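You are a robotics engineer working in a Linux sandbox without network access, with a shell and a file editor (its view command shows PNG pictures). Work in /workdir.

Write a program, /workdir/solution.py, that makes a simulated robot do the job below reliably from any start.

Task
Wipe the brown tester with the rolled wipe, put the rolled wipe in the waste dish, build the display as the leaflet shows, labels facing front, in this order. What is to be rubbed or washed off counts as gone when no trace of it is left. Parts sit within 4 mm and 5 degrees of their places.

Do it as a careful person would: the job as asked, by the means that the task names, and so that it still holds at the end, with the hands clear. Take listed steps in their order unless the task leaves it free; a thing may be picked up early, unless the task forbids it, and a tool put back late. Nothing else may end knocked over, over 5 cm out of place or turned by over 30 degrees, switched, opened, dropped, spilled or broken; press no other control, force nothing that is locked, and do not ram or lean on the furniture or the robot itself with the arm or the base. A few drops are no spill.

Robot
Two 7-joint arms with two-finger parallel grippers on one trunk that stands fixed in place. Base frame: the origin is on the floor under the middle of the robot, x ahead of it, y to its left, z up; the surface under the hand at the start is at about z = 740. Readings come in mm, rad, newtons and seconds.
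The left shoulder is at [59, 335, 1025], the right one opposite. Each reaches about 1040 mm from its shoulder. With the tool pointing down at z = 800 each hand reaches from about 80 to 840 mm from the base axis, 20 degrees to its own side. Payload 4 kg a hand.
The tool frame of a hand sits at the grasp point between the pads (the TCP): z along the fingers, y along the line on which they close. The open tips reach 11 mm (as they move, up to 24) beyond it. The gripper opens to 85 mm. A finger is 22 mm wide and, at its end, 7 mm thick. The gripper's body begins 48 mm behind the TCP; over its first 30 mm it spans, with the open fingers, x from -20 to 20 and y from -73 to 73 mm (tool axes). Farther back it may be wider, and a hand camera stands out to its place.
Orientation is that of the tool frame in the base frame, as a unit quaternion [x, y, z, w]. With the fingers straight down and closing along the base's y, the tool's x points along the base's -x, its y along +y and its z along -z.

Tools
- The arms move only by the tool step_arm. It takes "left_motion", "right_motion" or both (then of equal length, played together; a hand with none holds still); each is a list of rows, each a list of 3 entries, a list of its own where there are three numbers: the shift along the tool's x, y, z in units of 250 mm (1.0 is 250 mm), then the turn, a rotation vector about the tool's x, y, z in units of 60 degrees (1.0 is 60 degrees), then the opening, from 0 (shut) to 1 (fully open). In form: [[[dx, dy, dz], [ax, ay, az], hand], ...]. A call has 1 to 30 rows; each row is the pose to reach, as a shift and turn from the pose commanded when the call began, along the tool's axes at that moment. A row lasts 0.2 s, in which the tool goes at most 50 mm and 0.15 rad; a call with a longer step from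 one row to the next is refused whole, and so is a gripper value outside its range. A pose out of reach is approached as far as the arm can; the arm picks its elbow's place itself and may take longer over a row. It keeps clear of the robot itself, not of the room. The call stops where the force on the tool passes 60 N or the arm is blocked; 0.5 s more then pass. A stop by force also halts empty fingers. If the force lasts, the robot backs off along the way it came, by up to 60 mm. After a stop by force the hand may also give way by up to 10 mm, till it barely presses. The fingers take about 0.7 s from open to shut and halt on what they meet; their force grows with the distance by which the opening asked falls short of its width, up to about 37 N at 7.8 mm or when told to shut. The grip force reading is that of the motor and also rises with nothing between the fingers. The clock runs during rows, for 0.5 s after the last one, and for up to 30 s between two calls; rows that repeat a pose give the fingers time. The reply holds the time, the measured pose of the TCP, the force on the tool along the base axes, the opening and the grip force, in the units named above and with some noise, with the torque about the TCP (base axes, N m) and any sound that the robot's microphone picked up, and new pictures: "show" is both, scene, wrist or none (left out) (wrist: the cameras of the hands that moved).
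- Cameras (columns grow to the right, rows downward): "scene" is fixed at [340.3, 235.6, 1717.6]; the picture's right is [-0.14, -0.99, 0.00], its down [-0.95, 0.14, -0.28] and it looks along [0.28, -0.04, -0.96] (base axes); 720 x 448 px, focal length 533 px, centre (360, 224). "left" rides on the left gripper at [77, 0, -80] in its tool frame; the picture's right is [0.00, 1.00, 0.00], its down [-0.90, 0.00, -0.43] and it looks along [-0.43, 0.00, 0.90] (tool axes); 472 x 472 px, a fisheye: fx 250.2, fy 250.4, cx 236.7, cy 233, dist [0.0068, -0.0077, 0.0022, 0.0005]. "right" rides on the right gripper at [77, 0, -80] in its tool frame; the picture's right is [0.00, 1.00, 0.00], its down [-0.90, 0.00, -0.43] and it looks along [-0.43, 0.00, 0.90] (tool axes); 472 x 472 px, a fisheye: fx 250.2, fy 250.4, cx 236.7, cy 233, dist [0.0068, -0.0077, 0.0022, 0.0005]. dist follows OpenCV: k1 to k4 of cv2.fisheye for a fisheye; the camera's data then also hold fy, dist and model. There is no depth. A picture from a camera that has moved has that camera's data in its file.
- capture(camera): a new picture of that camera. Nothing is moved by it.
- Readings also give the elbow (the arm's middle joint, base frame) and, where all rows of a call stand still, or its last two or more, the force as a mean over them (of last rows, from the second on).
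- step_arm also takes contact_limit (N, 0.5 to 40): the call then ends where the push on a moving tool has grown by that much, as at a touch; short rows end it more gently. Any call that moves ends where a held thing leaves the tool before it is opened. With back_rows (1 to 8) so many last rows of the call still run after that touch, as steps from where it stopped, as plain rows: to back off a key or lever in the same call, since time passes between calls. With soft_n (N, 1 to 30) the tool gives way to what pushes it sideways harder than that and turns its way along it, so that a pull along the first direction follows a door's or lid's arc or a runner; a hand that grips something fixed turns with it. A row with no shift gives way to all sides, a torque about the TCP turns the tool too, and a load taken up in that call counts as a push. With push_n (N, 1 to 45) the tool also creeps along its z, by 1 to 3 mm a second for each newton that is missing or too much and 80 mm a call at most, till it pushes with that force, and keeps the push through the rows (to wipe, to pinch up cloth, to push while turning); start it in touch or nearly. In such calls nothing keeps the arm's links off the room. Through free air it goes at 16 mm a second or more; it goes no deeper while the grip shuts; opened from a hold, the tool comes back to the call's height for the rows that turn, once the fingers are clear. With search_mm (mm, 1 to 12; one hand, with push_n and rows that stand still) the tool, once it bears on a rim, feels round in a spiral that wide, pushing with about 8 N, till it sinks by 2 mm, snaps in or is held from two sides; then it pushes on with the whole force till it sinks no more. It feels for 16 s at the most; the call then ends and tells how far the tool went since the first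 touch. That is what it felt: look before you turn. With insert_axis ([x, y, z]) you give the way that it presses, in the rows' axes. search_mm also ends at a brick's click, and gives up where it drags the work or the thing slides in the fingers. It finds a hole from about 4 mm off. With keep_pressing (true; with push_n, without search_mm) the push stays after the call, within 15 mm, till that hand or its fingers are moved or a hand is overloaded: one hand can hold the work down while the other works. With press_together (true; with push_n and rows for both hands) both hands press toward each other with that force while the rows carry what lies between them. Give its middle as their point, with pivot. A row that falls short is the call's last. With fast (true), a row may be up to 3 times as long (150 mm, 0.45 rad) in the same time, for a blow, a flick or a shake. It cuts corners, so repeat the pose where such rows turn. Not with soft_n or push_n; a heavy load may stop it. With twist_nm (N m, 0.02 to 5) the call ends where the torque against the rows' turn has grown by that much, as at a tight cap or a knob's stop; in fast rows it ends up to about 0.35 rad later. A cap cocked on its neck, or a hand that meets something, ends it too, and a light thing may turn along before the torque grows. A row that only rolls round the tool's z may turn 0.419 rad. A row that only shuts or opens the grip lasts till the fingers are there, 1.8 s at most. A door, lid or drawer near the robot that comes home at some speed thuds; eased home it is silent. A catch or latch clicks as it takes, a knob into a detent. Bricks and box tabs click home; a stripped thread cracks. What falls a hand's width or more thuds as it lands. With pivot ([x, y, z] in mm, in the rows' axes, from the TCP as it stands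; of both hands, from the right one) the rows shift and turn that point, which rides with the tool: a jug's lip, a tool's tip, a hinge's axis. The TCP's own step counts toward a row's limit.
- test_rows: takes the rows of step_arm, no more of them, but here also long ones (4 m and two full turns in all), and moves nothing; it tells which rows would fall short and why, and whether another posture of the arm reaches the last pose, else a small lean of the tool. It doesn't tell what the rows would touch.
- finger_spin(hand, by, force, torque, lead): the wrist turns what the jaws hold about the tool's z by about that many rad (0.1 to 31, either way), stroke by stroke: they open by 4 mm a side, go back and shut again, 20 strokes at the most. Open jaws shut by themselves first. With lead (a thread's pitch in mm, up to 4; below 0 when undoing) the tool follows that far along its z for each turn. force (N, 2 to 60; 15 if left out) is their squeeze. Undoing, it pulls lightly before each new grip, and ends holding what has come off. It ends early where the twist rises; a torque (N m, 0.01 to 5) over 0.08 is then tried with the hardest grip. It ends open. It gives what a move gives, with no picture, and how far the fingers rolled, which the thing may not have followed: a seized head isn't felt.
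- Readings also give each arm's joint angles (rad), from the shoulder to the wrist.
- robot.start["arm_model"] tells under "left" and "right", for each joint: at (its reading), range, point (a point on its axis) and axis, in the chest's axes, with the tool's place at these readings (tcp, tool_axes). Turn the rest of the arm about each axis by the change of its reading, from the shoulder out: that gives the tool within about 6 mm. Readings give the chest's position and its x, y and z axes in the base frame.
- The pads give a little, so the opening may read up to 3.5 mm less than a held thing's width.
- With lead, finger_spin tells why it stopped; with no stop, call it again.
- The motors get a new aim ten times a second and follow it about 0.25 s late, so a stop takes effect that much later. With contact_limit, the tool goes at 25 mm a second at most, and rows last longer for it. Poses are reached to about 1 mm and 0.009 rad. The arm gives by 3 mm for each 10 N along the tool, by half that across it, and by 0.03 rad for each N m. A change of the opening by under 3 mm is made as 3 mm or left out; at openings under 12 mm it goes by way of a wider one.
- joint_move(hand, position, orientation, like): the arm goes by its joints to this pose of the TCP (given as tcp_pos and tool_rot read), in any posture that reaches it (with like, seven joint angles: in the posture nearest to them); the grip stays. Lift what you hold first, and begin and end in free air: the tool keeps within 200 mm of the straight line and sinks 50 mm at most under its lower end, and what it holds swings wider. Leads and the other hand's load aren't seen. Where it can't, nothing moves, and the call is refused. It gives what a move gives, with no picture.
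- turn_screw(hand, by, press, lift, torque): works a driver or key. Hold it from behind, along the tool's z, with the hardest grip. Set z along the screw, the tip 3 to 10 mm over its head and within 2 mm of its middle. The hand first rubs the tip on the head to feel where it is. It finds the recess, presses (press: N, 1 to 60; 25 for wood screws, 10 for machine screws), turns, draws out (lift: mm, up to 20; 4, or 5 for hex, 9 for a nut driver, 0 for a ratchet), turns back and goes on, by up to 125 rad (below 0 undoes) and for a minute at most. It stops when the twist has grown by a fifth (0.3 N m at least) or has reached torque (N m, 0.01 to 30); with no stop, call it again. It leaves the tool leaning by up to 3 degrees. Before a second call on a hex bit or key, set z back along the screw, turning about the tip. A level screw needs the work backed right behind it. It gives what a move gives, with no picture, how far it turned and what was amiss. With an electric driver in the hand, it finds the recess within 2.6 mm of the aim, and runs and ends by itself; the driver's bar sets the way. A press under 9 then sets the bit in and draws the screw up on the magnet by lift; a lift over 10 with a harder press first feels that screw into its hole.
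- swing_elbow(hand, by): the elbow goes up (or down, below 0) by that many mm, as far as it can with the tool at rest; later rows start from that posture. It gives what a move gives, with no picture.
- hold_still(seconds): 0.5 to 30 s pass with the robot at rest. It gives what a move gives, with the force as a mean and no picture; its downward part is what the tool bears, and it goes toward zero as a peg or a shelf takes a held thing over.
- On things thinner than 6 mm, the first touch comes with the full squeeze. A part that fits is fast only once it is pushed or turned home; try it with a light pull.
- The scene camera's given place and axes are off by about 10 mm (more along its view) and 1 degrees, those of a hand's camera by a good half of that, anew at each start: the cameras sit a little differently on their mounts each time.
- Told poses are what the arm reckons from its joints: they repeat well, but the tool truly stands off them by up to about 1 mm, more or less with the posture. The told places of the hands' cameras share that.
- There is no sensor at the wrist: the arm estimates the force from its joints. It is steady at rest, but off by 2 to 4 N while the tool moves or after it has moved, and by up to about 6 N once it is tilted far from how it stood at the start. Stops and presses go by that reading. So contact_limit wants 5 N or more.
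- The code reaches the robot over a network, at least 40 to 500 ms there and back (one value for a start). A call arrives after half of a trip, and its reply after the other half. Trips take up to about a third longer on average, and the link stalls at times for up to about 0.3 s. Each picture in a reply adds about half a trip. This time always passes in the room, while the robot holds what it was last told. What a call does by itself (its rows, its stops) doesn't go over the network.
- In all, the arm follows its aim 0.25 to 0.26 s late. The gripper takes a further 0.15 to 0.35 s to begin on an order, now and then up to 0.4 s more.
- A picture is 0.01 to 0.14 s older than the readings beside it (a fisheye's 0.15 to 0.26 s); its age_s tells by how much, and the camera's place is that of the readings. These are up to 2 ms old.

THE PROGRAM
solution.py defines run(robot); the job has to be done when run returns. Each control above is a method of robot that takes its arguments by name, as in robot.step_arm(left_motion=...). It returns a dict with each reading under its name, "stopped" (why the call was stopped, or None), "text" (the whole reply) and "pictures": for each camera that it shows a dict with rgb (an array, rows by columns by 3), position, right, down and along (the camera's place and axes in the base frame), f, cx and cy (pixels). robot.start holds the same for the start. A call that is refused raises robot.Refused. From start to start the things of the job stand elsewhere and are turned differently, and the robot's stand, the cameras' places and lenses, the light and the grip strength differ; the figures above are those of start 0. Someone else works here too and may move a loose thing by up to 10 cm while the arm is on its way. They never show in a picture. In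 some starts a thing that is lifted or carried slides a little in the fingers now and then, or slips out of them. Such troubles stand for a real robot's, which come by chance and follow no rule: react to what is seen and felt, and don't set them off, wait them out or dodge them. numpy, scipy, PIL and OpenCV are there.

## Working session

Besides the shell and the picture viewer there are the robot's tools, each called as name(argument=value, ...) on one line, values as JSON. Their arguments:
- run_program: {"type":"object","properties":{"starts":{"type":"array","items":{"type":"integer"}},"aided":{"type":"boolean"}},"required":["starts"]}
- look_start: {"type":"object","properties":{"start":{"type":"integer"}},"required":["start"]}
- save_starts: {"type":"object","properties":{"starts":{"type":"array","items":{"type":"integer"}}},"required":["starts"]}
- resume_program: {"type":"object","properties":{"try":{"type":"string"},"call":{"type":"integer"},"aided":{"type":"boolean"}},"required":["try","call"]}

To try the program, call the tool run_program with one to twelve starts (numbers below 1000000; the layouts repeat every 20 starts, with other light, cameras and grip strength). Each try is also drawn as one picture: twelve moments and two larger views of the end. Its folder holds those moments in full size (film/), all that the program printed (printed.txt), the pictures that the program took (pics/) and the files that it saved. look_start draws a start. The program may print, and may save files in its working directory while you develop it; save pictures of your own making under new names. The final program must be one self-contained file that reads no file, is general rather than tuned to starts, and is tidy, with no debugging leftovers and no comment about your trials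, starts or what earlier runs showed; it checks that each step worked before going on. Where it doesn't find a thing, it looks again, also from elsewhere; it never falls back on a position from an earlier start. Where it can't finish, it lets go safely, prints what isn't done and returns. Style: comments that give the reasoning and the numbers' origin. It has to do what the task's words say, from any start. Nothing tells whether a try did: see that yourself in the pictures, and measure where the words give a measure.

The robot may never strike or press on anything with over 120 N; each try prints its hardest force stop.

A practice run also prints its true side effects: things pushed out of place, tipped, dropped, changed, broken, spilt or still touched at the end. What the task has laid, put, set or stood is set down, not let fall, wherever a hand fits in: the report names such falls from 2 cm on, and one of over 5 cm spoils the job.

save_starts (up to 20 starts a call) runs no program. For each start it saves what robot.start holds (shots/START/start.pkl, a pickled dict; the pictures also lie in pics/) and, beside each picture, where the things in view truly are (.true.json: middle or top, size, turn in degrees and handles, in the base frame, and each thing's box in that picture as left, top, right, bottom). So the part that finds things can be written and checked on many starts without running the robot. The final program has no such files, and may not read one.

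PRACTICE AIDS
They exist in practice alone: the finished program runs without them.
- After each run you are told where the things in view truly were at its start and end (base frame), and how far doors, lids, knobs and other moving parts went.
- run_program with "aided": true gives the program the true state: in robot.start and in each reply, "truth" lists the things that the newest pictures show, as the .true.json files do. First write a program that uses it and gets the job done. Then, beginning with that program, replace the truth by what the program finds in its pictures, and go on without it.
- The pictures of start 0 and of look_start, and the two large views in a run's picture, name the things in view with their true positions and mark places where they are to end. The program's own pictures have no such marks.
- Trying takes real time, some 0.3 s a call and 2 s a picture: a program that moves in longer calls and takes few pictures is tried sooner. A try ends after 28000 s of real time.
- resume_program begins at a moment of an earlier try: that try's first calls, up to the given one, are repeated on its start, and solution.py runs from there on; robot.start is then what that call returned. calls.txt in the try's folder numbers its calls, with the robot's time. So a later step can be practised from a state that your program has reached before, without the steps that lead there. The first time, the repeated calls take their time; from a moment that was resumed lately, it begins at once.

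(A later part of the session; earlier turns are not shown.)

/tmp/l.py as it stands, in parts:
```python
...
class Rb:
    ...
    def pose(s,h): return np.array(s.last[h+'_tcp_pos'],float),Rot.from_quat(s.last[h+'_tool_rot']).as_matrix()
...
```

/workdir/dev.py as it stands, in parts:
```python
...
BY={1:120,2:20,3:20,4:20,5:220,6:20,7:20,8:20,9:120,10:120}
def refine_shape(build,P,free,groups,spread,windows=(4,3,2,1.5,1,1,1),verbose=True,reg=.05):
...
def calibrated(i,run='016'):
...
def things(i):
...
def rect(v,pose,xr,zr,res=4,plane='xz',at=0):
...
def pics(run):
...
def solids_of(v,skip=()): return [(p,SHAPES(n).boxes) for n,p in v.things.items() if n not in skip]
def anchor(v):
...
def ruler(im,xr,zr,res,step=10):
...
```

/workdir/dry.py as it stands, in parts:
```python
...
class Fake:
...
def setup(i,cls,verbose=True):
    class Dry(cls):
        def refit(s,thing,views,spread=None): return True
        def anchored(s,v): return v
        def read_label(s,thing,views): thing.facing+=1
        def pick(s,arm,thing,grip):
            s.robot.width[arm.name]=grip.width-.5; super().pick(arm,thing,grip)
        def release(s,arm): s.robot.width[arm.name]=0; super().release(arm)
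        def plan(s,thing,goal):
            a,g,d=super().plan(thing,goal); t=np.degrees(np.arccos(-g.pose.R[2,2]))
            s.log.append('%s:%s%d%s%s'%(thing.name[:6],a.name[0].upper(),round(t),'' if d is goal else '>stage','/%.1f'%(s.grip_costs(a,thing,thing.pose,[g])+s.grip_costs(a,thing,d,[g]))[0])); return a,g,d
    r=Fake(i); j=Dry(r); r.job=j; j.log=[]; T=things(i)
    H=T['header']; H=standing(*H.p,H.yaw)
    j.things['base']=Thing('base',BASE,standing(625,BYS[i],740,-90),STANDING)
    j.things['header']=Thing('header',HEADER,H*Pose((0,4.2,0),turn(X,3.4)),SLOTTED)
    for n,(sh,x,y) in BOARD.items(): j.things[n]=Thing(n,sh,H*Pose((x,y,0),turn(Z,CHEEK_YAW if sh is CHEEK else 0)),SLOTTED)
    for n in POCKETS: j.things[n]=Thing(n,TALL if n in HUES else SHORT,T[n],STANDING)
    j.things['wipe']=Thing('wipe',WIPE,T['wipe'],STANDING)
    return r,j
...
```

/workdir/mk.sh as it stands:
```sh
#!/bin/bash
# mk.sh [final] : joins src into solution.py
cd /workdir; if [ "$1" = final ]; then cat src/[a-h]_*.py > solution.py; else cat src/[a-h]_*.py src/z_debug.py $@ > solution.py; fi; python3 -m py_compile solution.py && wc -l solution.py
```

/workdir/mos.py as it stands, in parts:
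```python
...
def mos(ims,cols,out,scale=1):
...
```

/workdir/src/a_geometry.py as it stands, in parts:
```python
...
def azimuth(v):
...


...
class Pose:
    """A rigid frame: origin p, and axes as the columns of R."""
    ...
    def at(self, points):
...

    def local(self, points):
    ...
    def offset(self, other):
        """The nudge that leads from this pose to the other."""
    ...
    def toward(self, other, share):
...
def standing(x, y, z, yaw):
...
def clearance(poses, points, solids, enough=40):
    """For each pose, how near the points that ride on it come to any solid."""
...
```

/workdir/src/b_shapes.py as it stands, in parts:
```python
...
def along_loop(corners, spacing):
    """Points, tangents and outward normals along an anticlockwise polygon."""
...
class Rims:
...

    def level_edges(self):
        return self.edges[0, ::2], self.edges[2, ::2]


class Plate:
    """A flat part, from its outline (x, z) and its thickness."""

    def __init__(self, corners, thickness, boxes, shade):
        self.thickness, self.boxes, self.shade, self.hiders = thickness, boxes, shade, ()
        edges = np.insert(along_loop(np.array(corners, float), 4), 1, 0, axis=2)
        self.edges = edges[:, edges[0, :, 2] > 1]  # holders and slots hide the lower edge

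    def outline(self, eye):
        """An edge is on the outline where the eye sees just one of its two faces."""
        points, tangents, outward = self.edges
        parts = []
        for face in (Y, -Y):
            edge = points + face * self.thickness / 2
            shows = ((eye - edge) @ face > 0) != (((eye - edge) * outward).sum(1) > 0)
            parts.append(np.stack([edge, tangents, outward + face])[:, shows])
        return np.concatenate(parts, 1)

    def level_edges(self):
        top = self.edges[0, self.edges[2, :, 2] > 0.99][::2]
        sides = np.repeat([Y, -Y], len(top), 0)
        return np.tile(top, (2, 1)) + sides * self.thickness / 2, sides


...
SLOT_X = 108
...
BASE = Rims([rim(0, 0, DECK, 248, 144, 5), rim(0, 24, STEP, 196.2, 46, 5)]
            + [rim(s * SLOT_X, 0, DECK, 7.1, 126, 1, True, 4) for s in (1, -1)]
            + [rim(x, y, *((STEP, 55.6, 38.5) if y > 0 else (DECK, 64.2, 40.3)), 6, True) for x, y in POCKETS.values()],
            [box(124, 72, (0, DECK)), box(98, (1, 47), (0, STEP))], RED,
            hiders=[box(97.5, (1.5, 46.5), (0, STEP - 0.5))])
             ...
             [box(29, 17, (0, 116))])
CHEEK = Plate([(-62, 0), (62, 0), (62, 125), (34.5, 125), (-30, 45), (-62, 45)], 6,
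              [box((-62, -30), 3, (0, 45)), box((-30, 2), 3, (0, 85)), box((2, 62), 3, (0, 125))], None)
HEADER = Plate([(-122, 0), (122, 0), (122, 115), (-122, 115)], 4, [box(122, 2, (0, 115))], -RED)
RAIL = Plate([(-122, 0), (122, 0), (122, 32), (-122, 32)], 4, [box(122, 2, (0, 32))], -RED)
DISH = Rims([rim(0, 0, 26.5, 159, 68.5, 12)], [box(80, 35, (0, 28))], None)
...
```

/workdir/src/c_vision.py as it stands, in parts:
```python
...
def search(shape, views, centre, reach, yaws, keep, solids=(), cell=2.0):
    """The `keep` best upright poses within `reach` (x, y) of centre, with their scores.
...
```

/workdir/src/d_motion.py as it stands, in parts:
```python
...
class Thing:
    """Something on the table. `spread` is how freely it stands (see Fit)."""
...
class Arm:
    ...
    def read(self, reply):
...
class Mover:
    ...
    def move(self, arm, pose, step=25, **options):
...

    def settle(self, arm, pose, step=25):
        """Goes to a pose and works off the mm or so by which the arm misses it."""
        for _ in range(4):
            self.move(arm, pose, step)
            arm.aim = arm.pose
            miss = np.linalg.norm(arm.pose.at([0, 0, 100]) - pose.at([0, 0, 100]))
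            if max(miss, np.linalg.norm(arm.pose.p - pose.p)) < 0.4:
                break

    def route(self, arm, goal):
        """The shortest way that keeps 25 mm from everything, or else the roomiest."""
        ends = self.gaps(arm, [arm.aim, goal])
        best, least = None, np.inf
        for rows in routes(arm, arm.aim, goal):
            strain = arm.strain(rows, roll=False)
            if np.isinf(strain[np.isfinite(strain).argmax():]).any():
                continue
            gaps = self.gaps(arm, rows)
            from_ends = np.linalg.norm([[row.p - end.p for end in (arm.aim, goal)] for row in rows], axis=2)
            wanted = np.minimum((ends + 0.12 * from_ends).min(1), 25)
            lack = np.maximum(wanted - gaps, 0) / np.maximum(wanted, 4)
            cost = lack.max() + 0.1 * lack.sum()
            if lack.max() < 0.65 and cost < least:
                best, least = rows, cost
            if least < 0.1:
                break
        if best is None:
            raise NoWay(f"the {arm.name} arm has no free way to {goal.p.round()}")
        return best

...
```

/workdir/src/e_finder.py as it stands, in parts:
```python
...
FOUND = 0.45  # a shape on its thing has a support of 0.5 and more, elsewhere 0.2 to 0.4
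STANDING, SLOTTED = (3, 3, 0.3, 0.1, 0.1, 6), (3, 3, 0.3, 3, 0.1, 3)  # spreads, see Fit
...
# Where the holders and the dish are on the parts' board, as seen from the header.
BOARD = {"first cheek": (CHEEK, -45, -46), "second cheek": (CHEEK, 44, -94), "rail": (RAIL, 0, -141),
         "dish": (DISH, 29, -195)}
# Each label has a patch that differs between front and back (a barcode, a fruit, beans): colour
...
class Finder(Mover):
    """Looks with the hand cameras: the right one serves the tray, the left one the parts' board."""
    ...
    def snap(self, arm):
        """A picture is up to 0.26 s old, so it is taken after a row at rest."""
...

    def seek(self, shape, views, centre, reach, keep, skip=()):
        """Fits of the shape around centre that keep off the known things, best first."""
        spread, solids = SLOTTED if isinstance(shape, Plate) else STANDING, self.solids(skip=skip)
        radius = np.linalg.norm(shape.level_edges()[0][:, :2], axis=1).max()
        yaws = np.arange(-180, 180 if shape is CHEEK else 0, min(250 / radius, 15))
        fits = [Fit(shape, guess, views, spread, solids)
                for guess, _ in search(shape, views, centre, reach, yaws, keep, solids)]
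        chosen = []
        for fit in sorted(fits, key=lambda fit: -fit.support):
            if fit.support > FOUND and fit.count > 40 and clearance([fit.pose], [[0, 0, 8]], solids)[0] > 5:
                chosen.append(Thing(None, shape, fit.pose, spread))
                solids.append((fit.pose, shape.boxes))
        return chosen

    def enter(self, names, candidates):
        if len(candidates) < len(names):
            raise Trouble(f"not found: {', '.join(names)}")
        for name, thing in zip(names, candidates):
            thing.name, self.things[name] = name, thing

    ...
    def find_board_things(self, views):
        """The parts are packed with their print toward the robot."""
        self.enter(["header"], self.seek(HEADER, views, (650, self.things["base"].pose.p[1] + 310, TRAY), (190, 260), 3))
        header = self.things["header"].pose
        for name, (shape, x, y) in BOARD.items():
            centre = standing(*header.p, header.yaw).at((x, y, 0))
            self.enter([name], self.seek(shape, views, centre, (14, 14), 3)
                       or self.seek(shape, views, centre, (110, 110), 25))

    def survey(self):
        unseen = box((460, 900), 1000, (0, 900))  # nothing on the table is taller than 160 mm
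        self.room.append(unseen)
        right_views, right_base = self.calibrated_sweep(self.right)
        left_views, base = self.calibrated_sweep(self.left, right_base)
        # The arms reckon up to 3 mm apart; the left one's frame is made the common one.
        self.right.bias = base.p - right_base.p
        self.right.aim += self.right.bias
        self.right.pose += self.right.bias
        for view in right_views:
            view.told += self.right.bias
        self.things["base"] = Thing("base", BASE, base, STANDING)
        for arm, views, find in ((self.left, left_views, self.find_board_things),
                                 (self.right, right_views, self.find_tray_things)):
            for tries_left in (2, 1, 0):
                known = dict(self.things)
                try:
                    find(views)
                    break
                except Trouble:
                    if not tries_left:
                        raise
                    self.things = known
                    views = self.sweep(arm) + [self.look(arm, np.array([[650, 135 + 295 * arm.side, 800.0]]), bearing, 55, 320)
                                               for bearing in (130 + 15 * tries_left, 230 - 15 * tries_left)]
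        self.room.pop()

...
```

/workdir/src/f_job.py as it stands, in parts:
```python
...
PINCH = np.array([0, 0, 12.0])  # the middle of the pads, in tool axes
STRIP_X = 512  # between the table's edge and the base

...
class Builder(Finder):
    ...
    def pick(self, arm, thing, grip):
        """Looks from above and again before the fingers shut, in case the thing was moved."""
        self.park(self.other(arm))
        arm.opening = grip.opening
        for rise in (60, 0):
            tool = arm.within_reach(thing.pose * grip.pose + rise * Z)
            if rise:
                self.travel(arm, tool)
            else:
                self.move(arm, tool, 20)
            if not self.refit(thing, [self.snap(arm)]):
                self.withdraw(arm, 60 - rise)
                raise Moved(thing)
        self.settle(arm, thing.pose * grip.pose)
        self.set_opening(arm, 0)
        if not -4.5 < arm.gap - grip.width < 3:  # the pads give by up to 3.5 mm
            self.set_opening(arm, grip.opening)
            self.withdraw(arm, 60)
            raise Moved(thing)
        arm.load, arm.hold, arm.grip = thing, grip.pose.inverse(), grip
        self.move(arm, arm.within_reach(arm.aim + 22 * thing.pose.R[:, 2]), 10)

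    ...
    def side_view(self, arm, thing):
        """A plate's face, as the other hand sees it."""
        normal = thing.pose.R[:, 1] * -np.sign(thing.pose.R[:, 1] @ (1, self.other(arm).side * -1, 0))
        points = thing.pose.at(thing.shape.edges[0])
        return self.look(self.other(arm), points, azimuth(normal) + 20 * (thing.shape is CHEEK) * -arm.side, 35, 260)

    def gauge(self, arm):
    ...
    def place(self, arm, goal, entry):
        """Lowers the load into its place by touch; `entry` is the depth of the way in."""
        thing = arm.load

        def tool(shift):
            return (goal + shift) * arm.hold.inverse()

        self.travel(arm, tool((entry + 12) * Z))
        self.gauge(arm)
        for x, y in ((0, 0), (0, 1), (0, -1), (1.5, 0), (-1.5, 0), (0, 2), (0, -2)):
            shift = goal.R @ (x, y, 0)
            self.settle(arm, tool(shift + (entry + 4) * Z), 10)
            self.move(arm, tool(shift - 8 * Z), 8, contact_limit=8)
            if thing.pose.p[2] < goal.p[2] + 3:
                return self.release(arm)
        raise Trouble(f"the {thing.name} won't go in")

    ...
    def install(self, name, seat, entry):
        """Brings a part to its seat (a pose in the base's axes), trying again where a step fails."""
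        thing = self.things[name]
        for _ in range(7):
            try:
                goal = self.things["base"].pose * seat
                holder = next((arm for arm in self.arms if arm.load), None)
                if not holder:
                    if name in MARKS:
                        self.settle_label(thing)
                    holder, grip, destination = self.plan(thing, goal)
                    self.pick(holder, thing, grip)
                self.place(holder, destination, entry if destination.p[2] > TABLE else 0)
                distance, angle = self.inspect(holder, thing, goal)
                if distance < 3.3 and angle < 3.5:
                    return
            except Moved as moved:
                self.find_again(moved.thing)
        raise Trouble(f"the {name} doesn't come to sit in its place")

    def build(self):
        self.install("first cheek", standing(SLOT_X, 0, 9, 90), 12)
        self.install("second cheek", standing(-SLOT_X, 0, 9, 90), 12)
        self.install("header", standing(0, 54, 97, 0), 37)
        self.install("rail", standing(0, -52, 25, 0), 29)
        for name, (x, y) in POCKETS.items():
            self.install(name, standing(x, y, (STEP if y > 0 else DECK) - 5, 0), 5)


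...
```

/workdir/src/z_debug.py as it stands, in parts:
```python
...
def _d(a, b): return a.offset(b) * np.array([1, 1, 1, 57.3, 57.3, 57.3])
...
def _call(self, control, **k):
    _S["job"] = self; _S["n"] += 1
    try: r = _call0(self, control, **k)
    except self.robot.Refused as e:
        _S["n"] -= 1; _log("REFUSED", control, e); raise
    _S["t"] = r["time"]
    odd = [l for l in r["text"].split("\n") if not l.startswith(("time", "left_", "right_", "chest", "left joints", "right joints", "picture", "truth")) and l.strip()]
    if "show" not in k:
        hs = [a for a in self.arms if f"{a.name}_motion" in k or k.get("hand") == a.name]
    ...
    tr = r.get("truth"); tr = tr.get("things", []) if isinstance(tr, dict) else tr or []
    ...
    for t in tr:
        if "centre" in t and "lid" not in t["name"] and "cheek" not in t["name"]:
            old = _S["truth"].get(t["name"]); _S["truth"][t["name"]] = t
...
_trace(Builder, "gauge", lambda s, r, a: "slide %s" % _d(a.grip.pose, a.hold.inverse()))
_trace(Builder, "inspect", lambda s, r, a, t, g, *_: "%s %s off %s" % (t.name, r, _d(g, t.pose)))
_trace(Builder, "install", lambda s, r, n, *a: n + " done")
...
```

View /workdir/v/a.png

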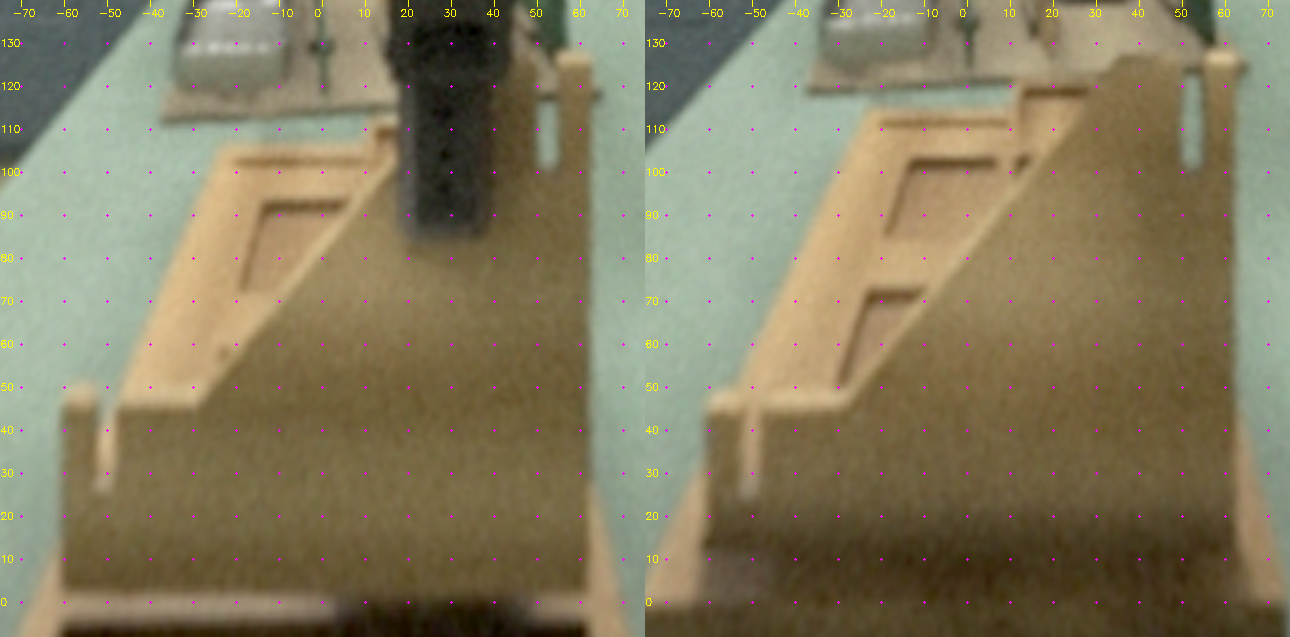

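View /workdir/v/b.png

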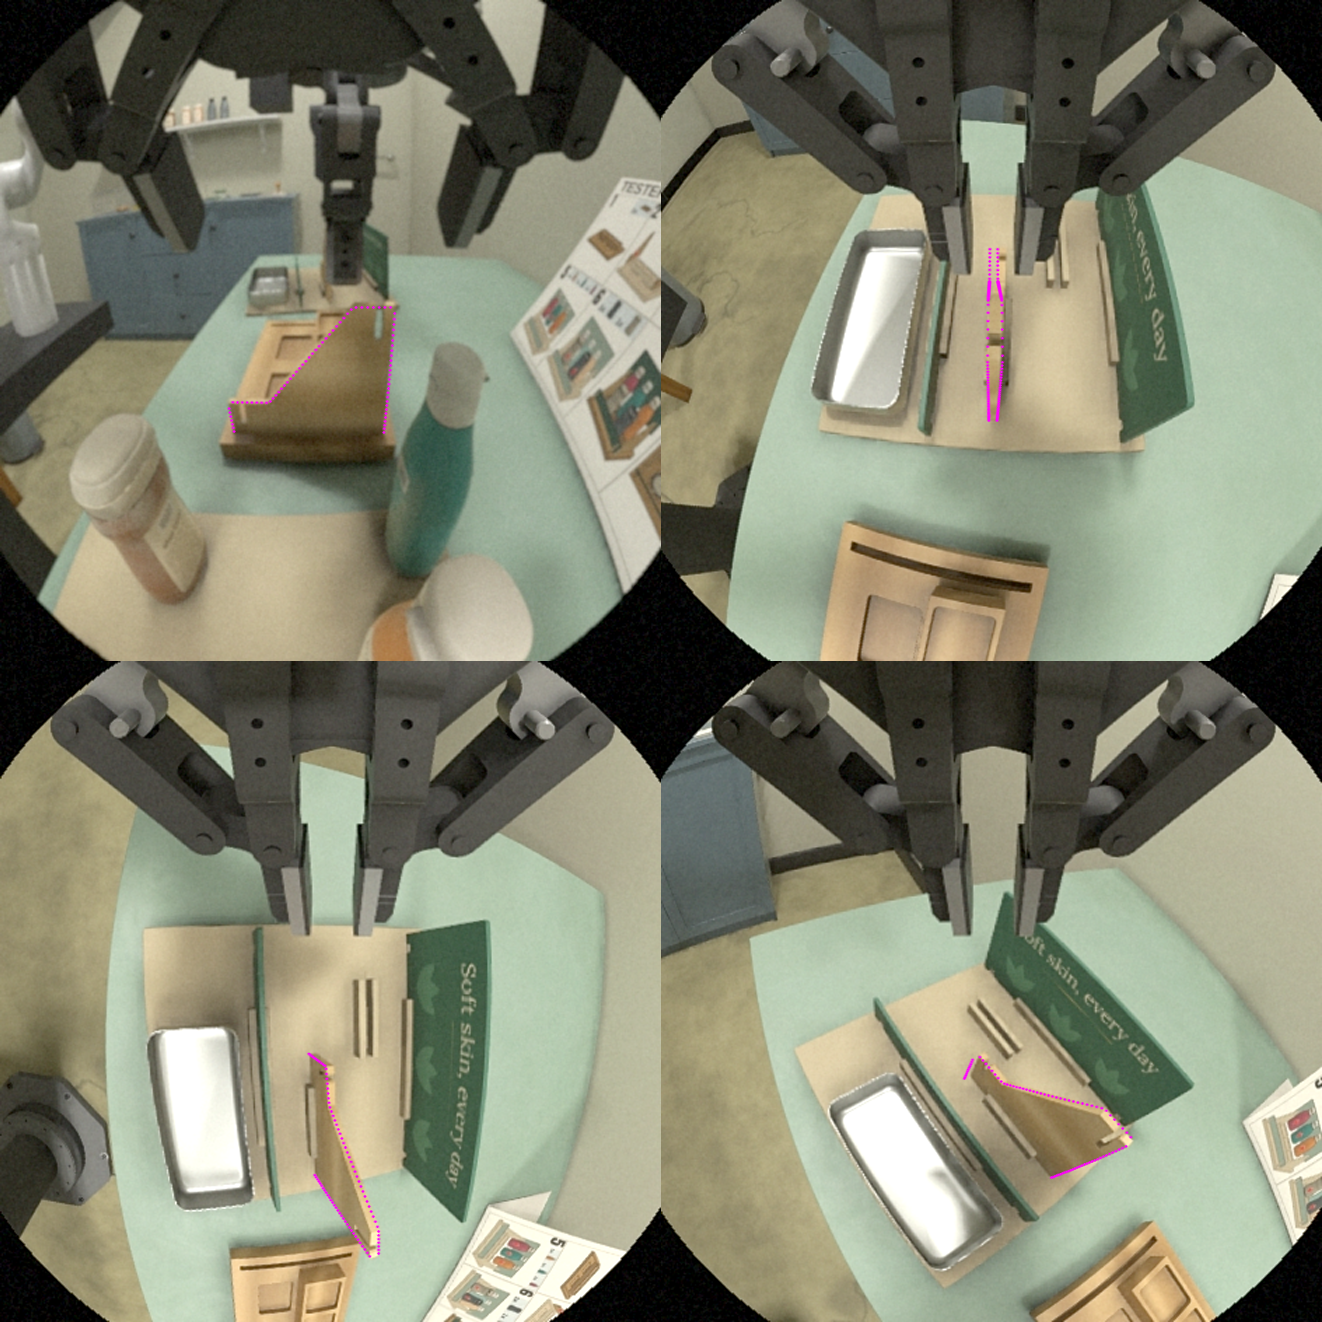

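```bash
cd /workdir; python3 - <<'E'
s=open('src/b_shapes.py').read()
a=s.index('class Plate:'); b=s.index('    def level_edges(self):\n        top =')
s=s[:a]+'''class Plate:
    """A flat part, from its outline (x, z) and its thickness.

    A dark part (one with a `shade`) shows best by its silhouette. Bare wood has the
    colour of what lies behind it, and shows by the creases between its faces too.
    """

    def __init__(self, corners, thickness, boxes, shade):
        self.thickness, self.boxes, self.shade, self.hiders = thickness, boxes, shade, ()
        edges = np.insert(along_loop(np.array(corners, float), 4), 1, 0, axis=2)
        self.edges = edges[:, edges[0, :, 2] > 1]  # holders and slots hide the lower edge

    def outline(self, eye):
        points, tangents, outward = self.edges
        parts = []
        for face in (Y, -Y):
            edge = points + face * self.thickness / 2
            wide, narrow = (eye - edge) @ face > 0, ((eye - edge) * outward).sum(1) > 0
            shows = wide | narrow if self.shade is None else wide != narrow
            parts.append(np.stack([edge, tangents, outward + face])[:, shows])
        return np.concatenate(parts, 1)

'''+s[b:]
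open('src/b_shapes.py','w').write(s)
E
cat > t15.py <<'E'
from dev import *
V=pics('018_start1'); b=V[22].things['base']
print([(v.k,v.tag[-22:]) for v in V if v.k>43 and 'side_view' in v.tag])
def build(P):
    g=P.get
    c=[(-g('W'),0),(g('W'),0),(g('W'),g('H')),(g('n2')+g('w2')/2,g('H')),(g('n2')+g('w2')/2,g('f2')),(g('n2')-g('w2')/2,g('f2')),(g('n2')-g('w2')/2,g('H')),(g('e'),g('H')),(g('s'),g('h')),
       (g('n1')+g('w1')/2,g('h')),(g('n1')+g('w1')/2,g('f1')),(g('n1')-g('w1')/2,g('f1')),(g('n1')-g('w1')/2,g('h')),(-g('W'),g('h'))]
    p=Plate(c,6,CHEEK.boxes,None); 
    p.outline=lambda eye:(lambda e:np.stack([e[0]+np.sign(eye[1])*3*Y,e[1],e[2]]))(p.edges)
    return p
P=dict(W=62,H=124.5,h=44.5,e=34.5,s=-29,n1=-51,w1=5,f1=24,n2=53,w2=5,f2=96)
G=[]
for v in V:
    if 'inspect/side_view' in v.tag:
        n='first cheek' if v.k<30 else 'second cheek'; anchor(v); G.append([standing(b.p[0],b.p[1]+(108 if v.k>30 else -108),749.3,0),[v],solids_of(v,[n])])
print(len(G))
P=refine_shape(build,P,list(P),G,(2,.3,.2,.3,.1,.1),windows=(2,1.5,1,1,1))
for g in G: print(g[3].p,g[3].yaw)
o=[]
for g in G[:1]+G[-1:]:
    for xr,zr in (((-66,-26),(15,55)),((28,68),(90,130))): o.append(ruler(rect(g[1][0],g[3],xr,zr,8,'xz',-3),xr,zr,8,5))
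v=V[31]; p=v.things['header']; 
for xr,zr in (((-130,-90),(-8,32)),((90,130),(-8,32))): o.append(ruler(rect(V[31 if xr[0]<0 else 33],p,xr,zr,8,'xz',-2),xr,zr,8,5))
p=v.things['rail']
for xr,zr in (((-130,-90),(-4,36)),((90,130),(-4,36))): o.append(ruler(rect(V[32],p,xr,zr,8,'xz',-2),xr,zr,8,5))
mos(o,4,'v/a.png')
E
python3 t15.py
```

```text
[(44, 'e/gauge/side_view/look'), (46, 'inspect/side_view/look'), (50, 'e/gauge/side_view/look'), (52, 'inspect/side_view/look'), (56, 'e/gauge/side_view/look'), (58, 'inspect/side_view/look'), (62, 'e/gauge/side_view/look'), (64, 'inspect/side_view/look')]
6
2 support 0.699 step 2.21
1.5 support 0.749 step 0.97
1 support 0.756 step 0.16
1 support 0.764 step 0.20
1 support 0.761 step 0.11
{'W': 61.71, 'H': 125.3, 'h': 44.82, 'e': 35.38, 's': -29.69, 'n1': -51.71, 'w1': 5.25, 'f1': 24.53, 'n2': 51.75, 'w2': 4.46, 'f2': 99.62}
sd [0.12 0.34 0.28 0.46 0.37 0.22 0.36 0.74 0.2  0.3  0.73]
[624.63  62.07 749.23] 0.0046437174963926105
[623.93  62.22 749.3 ] -0.006142486769685248
[623.91 278.04 749.32] -0.016930841666319696
[623.63 278.07 749.33] -0.009026446311485654
[623.95 278.13 749.32] 0.002453310902929503
[623.62 278.08 749.32] -0.005302967321115788
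```

View /workdir/v/a.png

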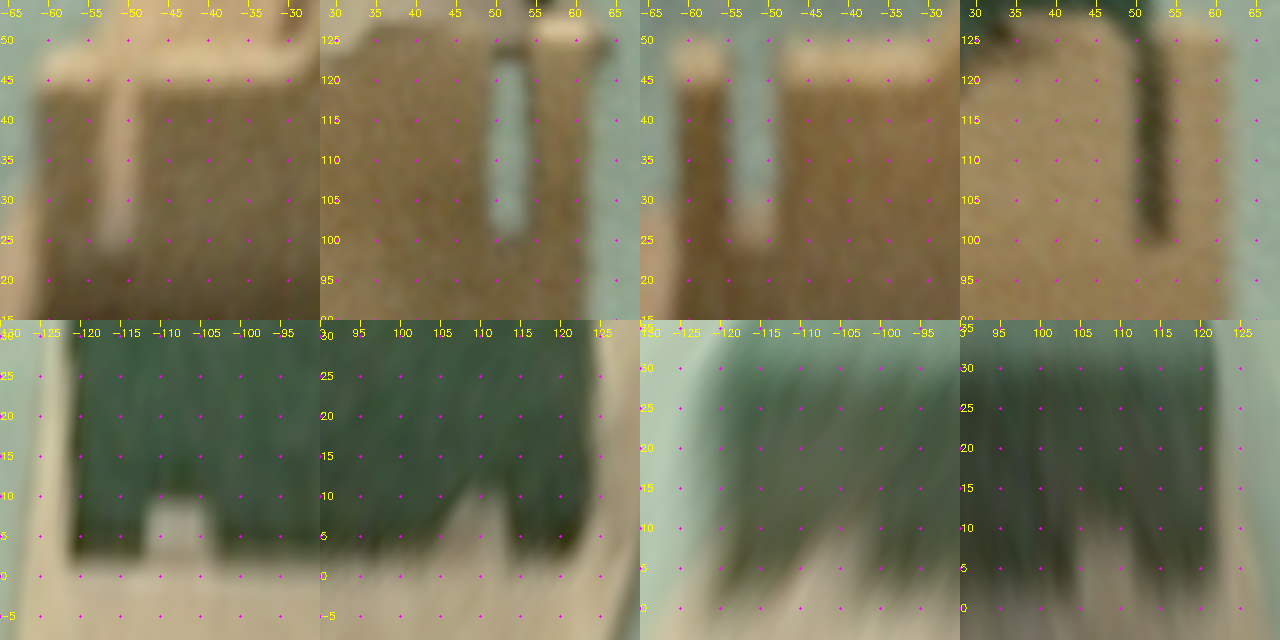

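```bash
cd /workdir; python3 - <<'E'
s=open('src/b_shapes.py').read()
s=s.replace('''    def __init__(self, corners, thickness, boxes, shade):
        self.thickness, self.boxes, self.shade, self.hiders = thickness, boxes, shade, ()
        edges = np.insert(along_loop(np.array(corners, float), 4), 1, 0, axis=2)
        self.edges = edges[:, edges[0, :, 2] > 1]  # holders and slots hide the lower edge
''','''    def __init__(self, corners, thickness, boxes, shade):
        self.thickness, self.boxes, self.shade, self.hiders = thickness, boxes, shade, ()
        edges = np.insert(along_loop(np.array(corners, float), 4), 1, 0, axis=2)
        self.edges = edges[:, edges[0, :, 2] > 1]  # holders and slots hide the lower edge
        self.top = np.array([p for p, _, outward in self.edges.transpose(1, 0, 2) if outward[2] > 0.99])
''')
s=s.replace('''        top = self.edges[0, self.edges[2, :, 2] > 0.99][::2]
''','''        top = self.edges[0, self.edges[2, :, 2] > 0.99]
        top = top[(top[:, 2, None] == top[:, 2]).sum(1) > 2][::2]  # not the floors of notches
''')
s=s.replace('''        self.top = np.array([p for p, _, outward in self.edges.transpose(1, 0, 2) if outward[2] > 0.99])
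''','')
s=s.replace('''CHEEK = Plate([(-62, 0), (62, 0), (62, 125), (34.5, 125), (-30, 45), (-62, 45)], 6,
''','''CHEEK = Plate([(-62, 0), (62, 0), (62, 125), (54.5, 125), (54.5, 99), (49.5, 99), (49.5, 125), (35, 125),
               (-30, 45), (-49.5, 45), (-49.5, 25), (-54.5, 25), (-54.5, 45), (-62, 45)], 6,
''')
open('src/b_shapes.py','w').write(s)
s=open('src/e_finder.py').read()
a=s.index('    def seek('); b=s.index('    def enter(')
s=s[:a]+'''    def confirmed(self, shape, views, guesses, skip=()):
        """Those guesses that fit the pictures and keep off the known things, best first."""
        spread, solids = SLOTTED if isinstance(shape, Plate) else STANDING, self.solids(skip=skip)
        chosen = []
        for fit in sorted((Fit(shape, guess, views, spread, solids) for guess in guesses), key=lambda fit: -fit.support):
            if fit.support > FOUND and fit.count > 40 and clearance([fit.pose], [[0, 0, 8]], solids)[0] > 5:
                chosen.append(Thing(None, shape, fit.pose, spread))
                solids.append((fit.pose, shape.boxes))
        return chosen

    def seek(self, shape, views, centre, reach, keep, skip=()):
        radius = np.linalg.norm(shape.level_edges()[0][:, :2], axis=1).max()
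        yaws = np.arange(-180, 180 if shape is CHEEK else 0, min(250 / radius, 15))
        found = search(shape, views, centre, reach, yaws, keep, self.solids(skip=skip))
        return self.confirmed(shape, views, [pose for pose, _ in found], skip)

'''+s[b:]
a=s.index('        for name, (shape, x, y) in BOARD.items():'); b=s.index('    def survey(')
s=s[:a]+'''        for name, (shape, x, y) in BOARD.items():
            place = standing(*header.p, header.yaw) * standing(x, y, 0, 0)
            guesses = [place * standing(0, dy, 0, yaw) for dy in (0, 3, -3) for yaw in (0, 180)[:1 + (shape is CHEEK)]]
            self.enter([name], self.confirmed(shape, views, guesses) or self.seek(shape, views, place.p, (110, 110), 25))

'''+s[b:]
s=s.replace('''BOARD = {"first cheek": (CHEEK, -45, -46), "second cheek": (CHEEK, 44, -94), "rail": (RAIL, 0, -141),
         "dish": (DISH, 29, -195)}''','''BOARD = {"first cheek": (CHEEK, -45, -49.5), "second cheek": (CHEEK, 45, -97), "rail": (RAIL, 0, -144.5),
         "dish": (DISH, 30, -198.5)}''')
open('src/e_finder.py','w').write(s)
s=open('dry.py').read()
s=s.replace("H*Pose((x,y,0),","H*Pose((x,y+3.5,0),")
open('dry.py','w').write(s)
E
cat > t16.py <<'E'
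from dev import *
from dry import Fake
k=np.array([1,1,1,57.3,57.3,57.3]); rel={n:[] for n in BOARD}
for i in list(range(1,11))+['018']:
    if i=='018': A=pics('018_start1')[:18]; T=things(1); by=170
    else: A=calibrated(i); T=things(i); by=BY[i]
    V=[v for v in A if v.hand=='left']; j=Finder(Fake(1)); j.things['base']=Thing('base',BASE,standing(625,by,740,-90),STANDING); t=time.time()
    j.find_board_things(V); o=[]; H=j.things['header'].pose; H=standing(*H.p,H.yaw)
    for n in ['header',*BOARD]:
        th=j.things[n]; e=min((T[m].offset(th.pose)*k for m in T if m[:4]==n.split()[-1][:4]),key=lambda e:np.hypot(*e[:2]))
        f=Fit(th.shape,th.pose,V,th.spread,j.solids(skip=[th]),windows=(1,1)); o.append('%s %.2f(%.1f,%.1f|%.1f,%.1f)'%(n[:3],f.support,e[0],e[1],e[3],e[5]))
        if n in rel: rel[n].append(H.local(th.pose.p))
    print(i,'%.0fs'%(time.time()-t),' '.join(o))
for n in rel: print(n,np.median(rel[n],0),np.std(rel[n],0))
E
python3 t16.py
```

```text
Traceback (most recent call last):
  File "/workdir/t16.py", line 10, in <module>
    th=j.things[n]; e=min((T[m].offset(th.pose)*k for m in T if m[:4]==n.split()[-1][:4]),key=lambda e:np.hypot(*e[:2]))
                      ~~~^^^^^^^^^^^^^^^^^^^^^^^^^^^^^^^^^^^^^^^^^^^^^^^^^^^^^^^^^^^^^^^^^^^^^^^^^^^^^^^^^^^^^^^^^^^^^^^
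ValueError: min() iterable argument is empty
```

```bash
cd /workdir; sed -i 's/key=lambda e:np.hypot(\*e\[:2\]))$/key=lambda e:np.hypot(*e[:2]),default=np.zeros(6))/' t16.py; python3 t16.py
```

```text
1 2s hea 0.77(-0.3,4.5|5.5,0.3) fir 0.72(0.3,0.7|0.2,0.3) sec 0.71(0.6,0.2|-0.1,0.2) rai 0.75(-0.1,-0.3|-0.4,0.3) dis 0.86(0.0,0.0|0.0,0.0)
2 2s hea 0.82(0.5,3.9|3.3,-0.6) fir 0.66(0.9,0.8|0.2,-0.4) sec 0.63(0.7,0.4|0.0,-0.6) rai 0.76(-0.3,1.4|1.3,-0.6) dis 0.73(1.1,-0.3|-0.0,-0.5)
3 2s hea 0.76(0.0,4.8|5.5,0.1) fir 0.70(0.5,0.1|0.1,0.1) sec 0.65(-0.2,-0.6|0.0,0.1) rai 0.78(0.2,0.0|-0.1,0.1) dis 0.84(0.8,-0.6|-0.0,0.1)
4 2s hea 0.91(0.0,3.3|3.2,-0.5) fir 0.70(0.3,1.2|0.3,-0.5) sec 0.65(0.5,0.1|0.1,-0.6) rai 0.78(-0.3,-0.0|0.0,-0.6) dis 0.80(0.0,0.0|0.0,0.0)
5 1s hea 0.91(-0.3,4.1|3.2,-0.1) fir 0.71(-0.2,0.9|0.3,-0.1) sec 0.69(0.1,-0.0|0.2,0.1) rai 0.76(-0.8,0.5|-0.2,-0.1) dis 0.80(-0.9,-0.2|-0.0,-0.1)
6 2s hea 0.78(-0.1,4.9|4.6,-0.7) fir 0.69(0.5,1.2|0.1,-0.5) sec 0.64(0.1,0.4|0.0,-0.4) rai 0.77(0.9,0.4|0.3,-0.3) dis 0.81(0.0,0.0|0.0,0.0)
7 2s hea 0.68(0.1,5.0|5.5,-0.4) fir 0.66(0.3,0.8|-0.0,-0.4) sec 0.59(0.3,0.2|-0.1,-0.3) rai 0.70(0.4,-0.3|-0.2,-0.3) dis 0.82(0.0,0.0|0.0,0.0)
8 2s hea 0.89(0.7,3.7|3.1,0.3) fir 0.71(0.3,0.4|0.1,0.4) sec 0.63(0.7,-0.0|0.0,0.4) rai 0.75(0.6,-0.2|0.2,0.4) dis 0.81(0.6,-0.0|-0.0,0.4)
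9 2s hea 0.91(0.7,3.4|3.1,-0.3) fir 0.68(0.1,0.2|0.0,-0.3) sec 0.64(-0.3,-0.4|-0.1,-0.3) rai 0.69(-0.2,0.6|1.4,-0.2) dis 0.78(0.0,0.0|0.0,0.0)
10 1s hea 0.77(0.1,4.9|5.5,-0.0) fir 0.74(0.5,-0.0|-0.1,-0.1) sec 0.75(0.8,-0.2|-0.1,-0.1) rai 0.85(0.3,0.4|0.0,-0.0) dis 0.84(0.0,0.0|0.0,0.0)
018 2s hea 0.91(-0.6,2.1|3.0,0.2) fir 0.71(-0.1,-0.5|0.1,0.2) sec 0.70(0.2,-0.8|-0.0,0.3) rai 0.80(-0.5,-1.3|-0.6,0.3) dis 0.83(0.0,0.0|0.0,0.0)
first cheek [-44.81 -49.43   0.32] [0.17 0.69 0.22]
second cheek [ 45.26 -97.62   0.08] [0.17 0.65 0.2 ]
rail [   0.22 -144.6    -0.26] [0.32 0.72 0.12]
dish [  30.32 -198.88   -0.14] [0.55 0.64 0.16]
```

```bash
cd /workdir; cp src/b_shapes.py /tmp/b.py; sed -i 's/shows = wide | narrow if self.shade is None else wide != narrow/shows = wide | narrow/' src/b_shapes.py; python3 t16.py | sed -E 's/fir.*rai/rai/; s/dis .*//'
```

```text
1 2s hea 0.55(-0.2,4.6|5.3,0.3) rai 0.52(-0.1,0.7|6.6,-0.2) 
2 2s hea 0.61(0.8,4.0|3.4,-0.5) rai 0.47(-0.0,1.5|1.4,-0.6) 
3 2s hea 0.55(0.1,5.2|5.6,0.1) rai 0.49(0.3,0.1|0.4,0.1) 
4 2s hea 0.51(0.1,5.1|5.6,-0.6) rai 0.51(0.1,1.2|8.5,-0.6) 
5 1s hea 0.52(-0.4,5.6|5.4,-0.2) rai 0.48(-0.9,0.8|0.7,-0.1) Traceback (most recent call last):
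  File "/workdir/t16.py", line 8, in <module>
    j.find_board_things(V); o=[]; H=j.things['header'].pose; H=standing(*H.p,H.yaw)
    ~~~~~~~~~~~~~~~~~~~^^^
  File "<string>", line 875, in find_board_things
  File "<string>", line 847, in enter
dev.Trouble: not found: rail
```

```bash
cd /workdir; cp /tmp/b.py src/b_shapes.py; python3 - <<'E'
s=open('src/f_job.py').read()
s=s.replace('''            if not self.refit(thing, [self.snap(arm)]):
                self.withdraw''','''            if not self.refit(thing, [self.snap(arm)], EDGE_ON if isinstance(thing.shape, Plate) else None):
                self.withdraw''')
s=s.replace('''STRIP_X = 512''','''EDGE_ON = (0.3, 2, 0.3, 2, 0.1, 2)  # seen from the hand above it, a plate shows only how it stands sideways
STRIP_X = 512''')
s=s.replace('''azimuth(normal) + 20 * (thing.shape is CHEEK) * -arm.side, 35, 260)''','''azimuth(normal) + 20 * (thing.shape is CHEEK) * -arm.side,
                         35 if thing.shape is CHEEK else 22, 260)''')
s=s.replace('standing(0, 54, 97, 0), 37','standing(0, 52, 97, 0), 37').replace('standing(0, -52, 25, 0), 29','standing(0, -52, 22, 0), 32')
s=s.replace('standing(SLOT_X, 0, 9, 90), 12','standing(SLOT_X, 0, 9.3, 90), 12').replace('standing(-SLOT_X, 0, 9, 90), 12','standing(-SLOT_X, 0, 9.3, 90), 12')
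s=s.replace("if thing.pose.p[2] < goal.p[2] + 3:","if thing.pose.p[2] < goal.p[2] + min(entry / 2, 6) + 3 * (entry == 0):")
s=s.replace("if distance < 3.3 and angle < 3.5:","if distance < 5.3 and angle < 3.5:")
open('src/f_job.py','w').write(s)
s=open('src/d_motion.py').read()
a=s.index('    def settle('); b=s.index('    def route(')
s=s[:a]+'''    def settle(self, arm, pose, step=25):
        """Goes to a pose and works off most of the mm or so by which the arm misses it."""
        for _ in range(3):
            self.move(arm, pose, step)
            if np.linalg.norm(arm.pose.at([0, 0, 60]) - pose.at([0, 0, 60])) < 0.6:
                break
            arm.aim = arm.aim.toward(arm.pose, 0.6)

'''+s[b:]
open('src/d_motion.py','w').write(s)
s=open('src/z_debug.py').read()
s=s.replace('"lid" not in t["name"] and','"lid" not in t["name"] and "board" not in t["name"] and')
s=s.replace('''"%s %s off %s" % (t.name, r, _d(g, t.pose)))''','''"%s %s off %s" % (t.name, np.array(r), _d(g, t.pose)))''')
open('src/z_debug.py','w').write(s)
E
./mk.sh; python3 dry.py 1 2 5
```

```text
1222 solution.py
1 first :L0/0.2 second:L0/0.2 header:L0/0.0 rail:L0/1.9 pink:L36/1.7 teal:R12>stage/0.1 teal:L12/0.1 orange:R24/0.5 brown:L0/0.1 grey:R12/0.3 | t 527 calls 229 pics 65 cpu 7
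2 first :L12/0.6 second:L0/0.2 header:L12/0.2 rail:L0/1.9 pink:R12/0.2 teal:R12/0.1 orange:R12/0.1 brown:R0/0.0 grey:R24/0.5 | t 437 calls 201 pics 61 cpu 5
5 first :L0/0.2 second:L0/0.2 header:L0/0.0 rail:L0/1.9 pink:L36/2.2 teal:L24/0.5 orange:L24/1.0 brown:L12/0.2 grey:L24/0.5 | t 538 calls 222 pics 61 cpu 6
```

run_program(starts=[2,5], aided=true)

```text
start 2: the program ran to its end; ended at 653 s after 291 calls; force stops 0; side effects: none; picture: runs/019_start2/film.png
truly, at the start (base frame, mm): rolled wipe middle [565.0, -316.0, 757.0], its own corners [[562.0, -263.0, 764.0], [558.0, -284.0, 762.0], [574.0, -286.0, 750.0], [575.0, -261.0, 752.0]], 11% lying open; brown tester middle [613.0, -182.0, 801.0], turned -95.0 degrees; display dish top [564.0, 314.0, 752.0], turned -75.0 degrees; side cheek middle [689.0, 424.0, 810.0], turned -75.0 degrees; side cheek middle [665.0, 325.0, 810.0], turned -75.0 degrees; header card middle [745.0, 392.0, 805.0], turned -75.0 degrees; front rail middle [608.0, 356.0, 764.0], turned -75.0 degrees; pink tester middle [765.0, -357.0, 816.0], turned -154.0 degrees; teal tester middle [753.0, -173.0, 816.0], turned -76.0 degrees; orange tester middle [735.0, -258.0, 816.0], turned -83.0 degrees; grey tester middle [657.0, -340.0, 801.0], turned -78.0 degrees; brown tester's flip lid middle [612.0, -181.0, 858.0], turned to -0.0 degrees (shut 0.0, open 150.0); grey tester's flip lid middle [657.0, -340.0, 858.0], turned to -0.0 degrees (shut 0.0, open 150.0); waste dish middle [564.0, 314.0, 762.0], turned -75.0 degrees; orange tester's flip lid middle [734.0, -258.0, 887.0], turned to -0.0 degrees (shut 0.0, open 150.0); teal tester's flip lid middle [752.0, -173.0, 887.0], turned to -0.0 degrees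 (shut 0.0, open 150.0)
truly, at the end (base frame, mm): rolled wipe middle [565.0, -316.0, 757.0], its own corners [[562.0, -263.0, 764.0], [558.0, -284.0, 762.0], [574.0, -286.0, 750.0], [575.0, -261.0, 752.0]], 11% lying open; brown tester middle [613.0, -182.0, 801.0], turned -95.0 degrees; display dish top [560.0, 313.0, 752.0], turned -74.0 degrees; side cheek middle [626.0, -88.0, 811.0], turned 0.0 degrees; side cheek middle [626.0, 129.0, 811.0], turned 0.0 degrees; header card middle [678.0, 21.0, 896.0], turned -90.0 degrees; front rail middle [573.0, 20.0, 782.0], turned -90.0 degrees; pink tester middle [651.0, 83.0, 847.0], turned -93.0 degrees; teal tester middle [650.0, 21.0, 847.0], turned -91.0 degrees; orange tester middle [649.0, -45.0, 847.0], turned -89.0 degrees; grey tester middle [657.0, -340.0, 801.0], turned -78.0 degrees; grey tester's flip lid middle [657.0, -340.0, 858.0], turned to -0.0 degrees (shut 0.0, open 150.0); brown tester's flip lid middle [612.0, -181.0, 858.0], turned to -0.0 degrees (shut 0.0, open 150.0); parts board middle [660.0, -260.0, 744.0], turned -88.0 degrees; orange tester's flip lid middle [648.0, -45.0, 918.0], turned to -0.0 degrees (shut 0.0, open 150.0); waste dish middle [560.0, 313.0, 762.0], turned -74.0 degrees
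truly, parts that move: brown tester's flip lid turns from 0 (shut) to 150 (open) degrees: -0 at the start, -0 to -0 on the way, -0 at the end; grey tester's flip lid turns from 0 (shut) to 150 (open) degrees: -0 at the start, -0 to -0 on the way, -0 at the end; orange tester's flip lid turns from 0 (shut) to 150 (open) degrees: -0 at the start, -0 to -0 on the way, -0 at the end; teal tester's flip lid turns from 0 (shut) to 150 (open) degrees: -0 at the start, -0 to -0 on the way, -0 at the end; pink tester's flip lid turns from 0 (shut) to 150 (open) degrees: -0 at the start, -0 to -0 on the way, -0 at the end
come to sit in its place")
<run_path>.Trouble: the brown doesn't come to sit in its place

start 5: the program ran to its end; ended at 215 s after 76 calls; force stops 0; side effects: display cheek1 is still touched; picture: runs/019_start5/film.png
truly, at the start (base frame, mm): rolled wipe middle [561.0, -118.0, 757.0], its own corners [[565.0, -66.0, 764.0], [558.0, -85.0, 762.0], [573.0, -89.0, 749.0], [577.0, -65.0, 752.0]], 11% lying open; brown tester middle [624.0, 10.0, 801.0], turned -102.0 degrees; display dish top [530.0, 478.0, 752.0], turned -91.0 degrees; side cheek middle [680.0, 551.0, 810.0], turned -91.0 degrees; side cheek middle [631.0, 462.0, 810.0], turned -91.0 degrees; header card middle [725.0, 505.0, 805.0], turned -91.0 degrees; front rail middle [584.0, 507.0, 764.0], turned -91.0 degrees; pink tester middle [748.0, -168.0, 816.0], turned -104.0 degrees; teal tester middle [764.0, 1.0, 816.0], turned -83.0 degrees; orange tester middle [723.0, -91.0, 816.0], turned -167.0 degrees; grey tester middle [649.0, -153.0, 801.0], turned -85.0 degrees; waste dish middle [530.0, 478.0, 762.0], turned -91.0 degrees; parts board middle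 [620.0, 507.0, 751.0], turned -91.0 degrees
truly, at the end (base frame, mm): rolled wipe middle [561.0, -118.0, 757.0], its own corners [[565.0, -66.0, 764.0], [558.0, -85.0, 762.0], [573.0, -89.0, 749.0], [577.0, -65.0, 752.0]], 11% lying open; brown tester middle [624.0, 10.0, 801.0], turned -102.0 degrees; display dish top [530.0, 478.0, 752.0], turned -91.0 degrees; side cheek middle [625.0, 111.0, 812.0], turned 0.0 degrees; side cheek middle [625.0, 328.0, 836.0], turned 0.0 degrees; header card middle [726.0, 505.0, 805.0], turned -91.0 degrees; front rail middle [585.0, 507.0, 764.0], turned -91.0 degrees; teal tester middle [764.0, 1.0, 816.0], turned -83.0 degrees; grey tester middle [649.0, -153.0, 801.0], turned -85.0 degrees; display base middle [625.0, 220.0, 763.0], turned -90.0 degrees; brown tester's flip lid middle [624.0, 10.0, 858.0], turned to -0.0 degrees (shut 0.0, open 150.0); parts board middle [621.0, 507.0, 751.0], turned -91.0 degrees; waste dish middle [530.0, 478.0, 762.0], turned -91.0 degrees; teal tester's flip lid middle [763.0, 1.0, 887.0], turned to -0.0 degrees (shut 0.0, open 150.0); grey tester's flip lid middle [648.0, -154.0, 858.0], turned to -0.0 degrees (shut 0.0, open 150.0); leaflet middle [991.0, 226.0, 873.0], turned -98.0 degrees
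truly, parts that move: grey tester's flip lid turns from 0 (shut) to 150 (open) degrees: -0 at the start, -0 to -0 on the way, -0 at the end; pink tester's flip lid turns from 0 (shut) to 150 (open) degrees: -0 at the start, -0 to -0 on the way, -0 at the end; orange tester's flip lid turns from 0 (shut) to 150 (open) degrees: -0 at the start, -0 to -0 on the way, -0 at the end; brown tester's flip lid turns from 0 (shut) to 150 (open) degrees: -0 at the start, -0 to -0 on the way, -0 at the end; teal tester's flip lid turns from 0 (shut) to 150 (open) degrees: -0 at the start, -0 to -0 on the way, -0 at the end
name} arm fell short of its aim")
<run_path>.Trouble: the right arm fell short of its aim
```

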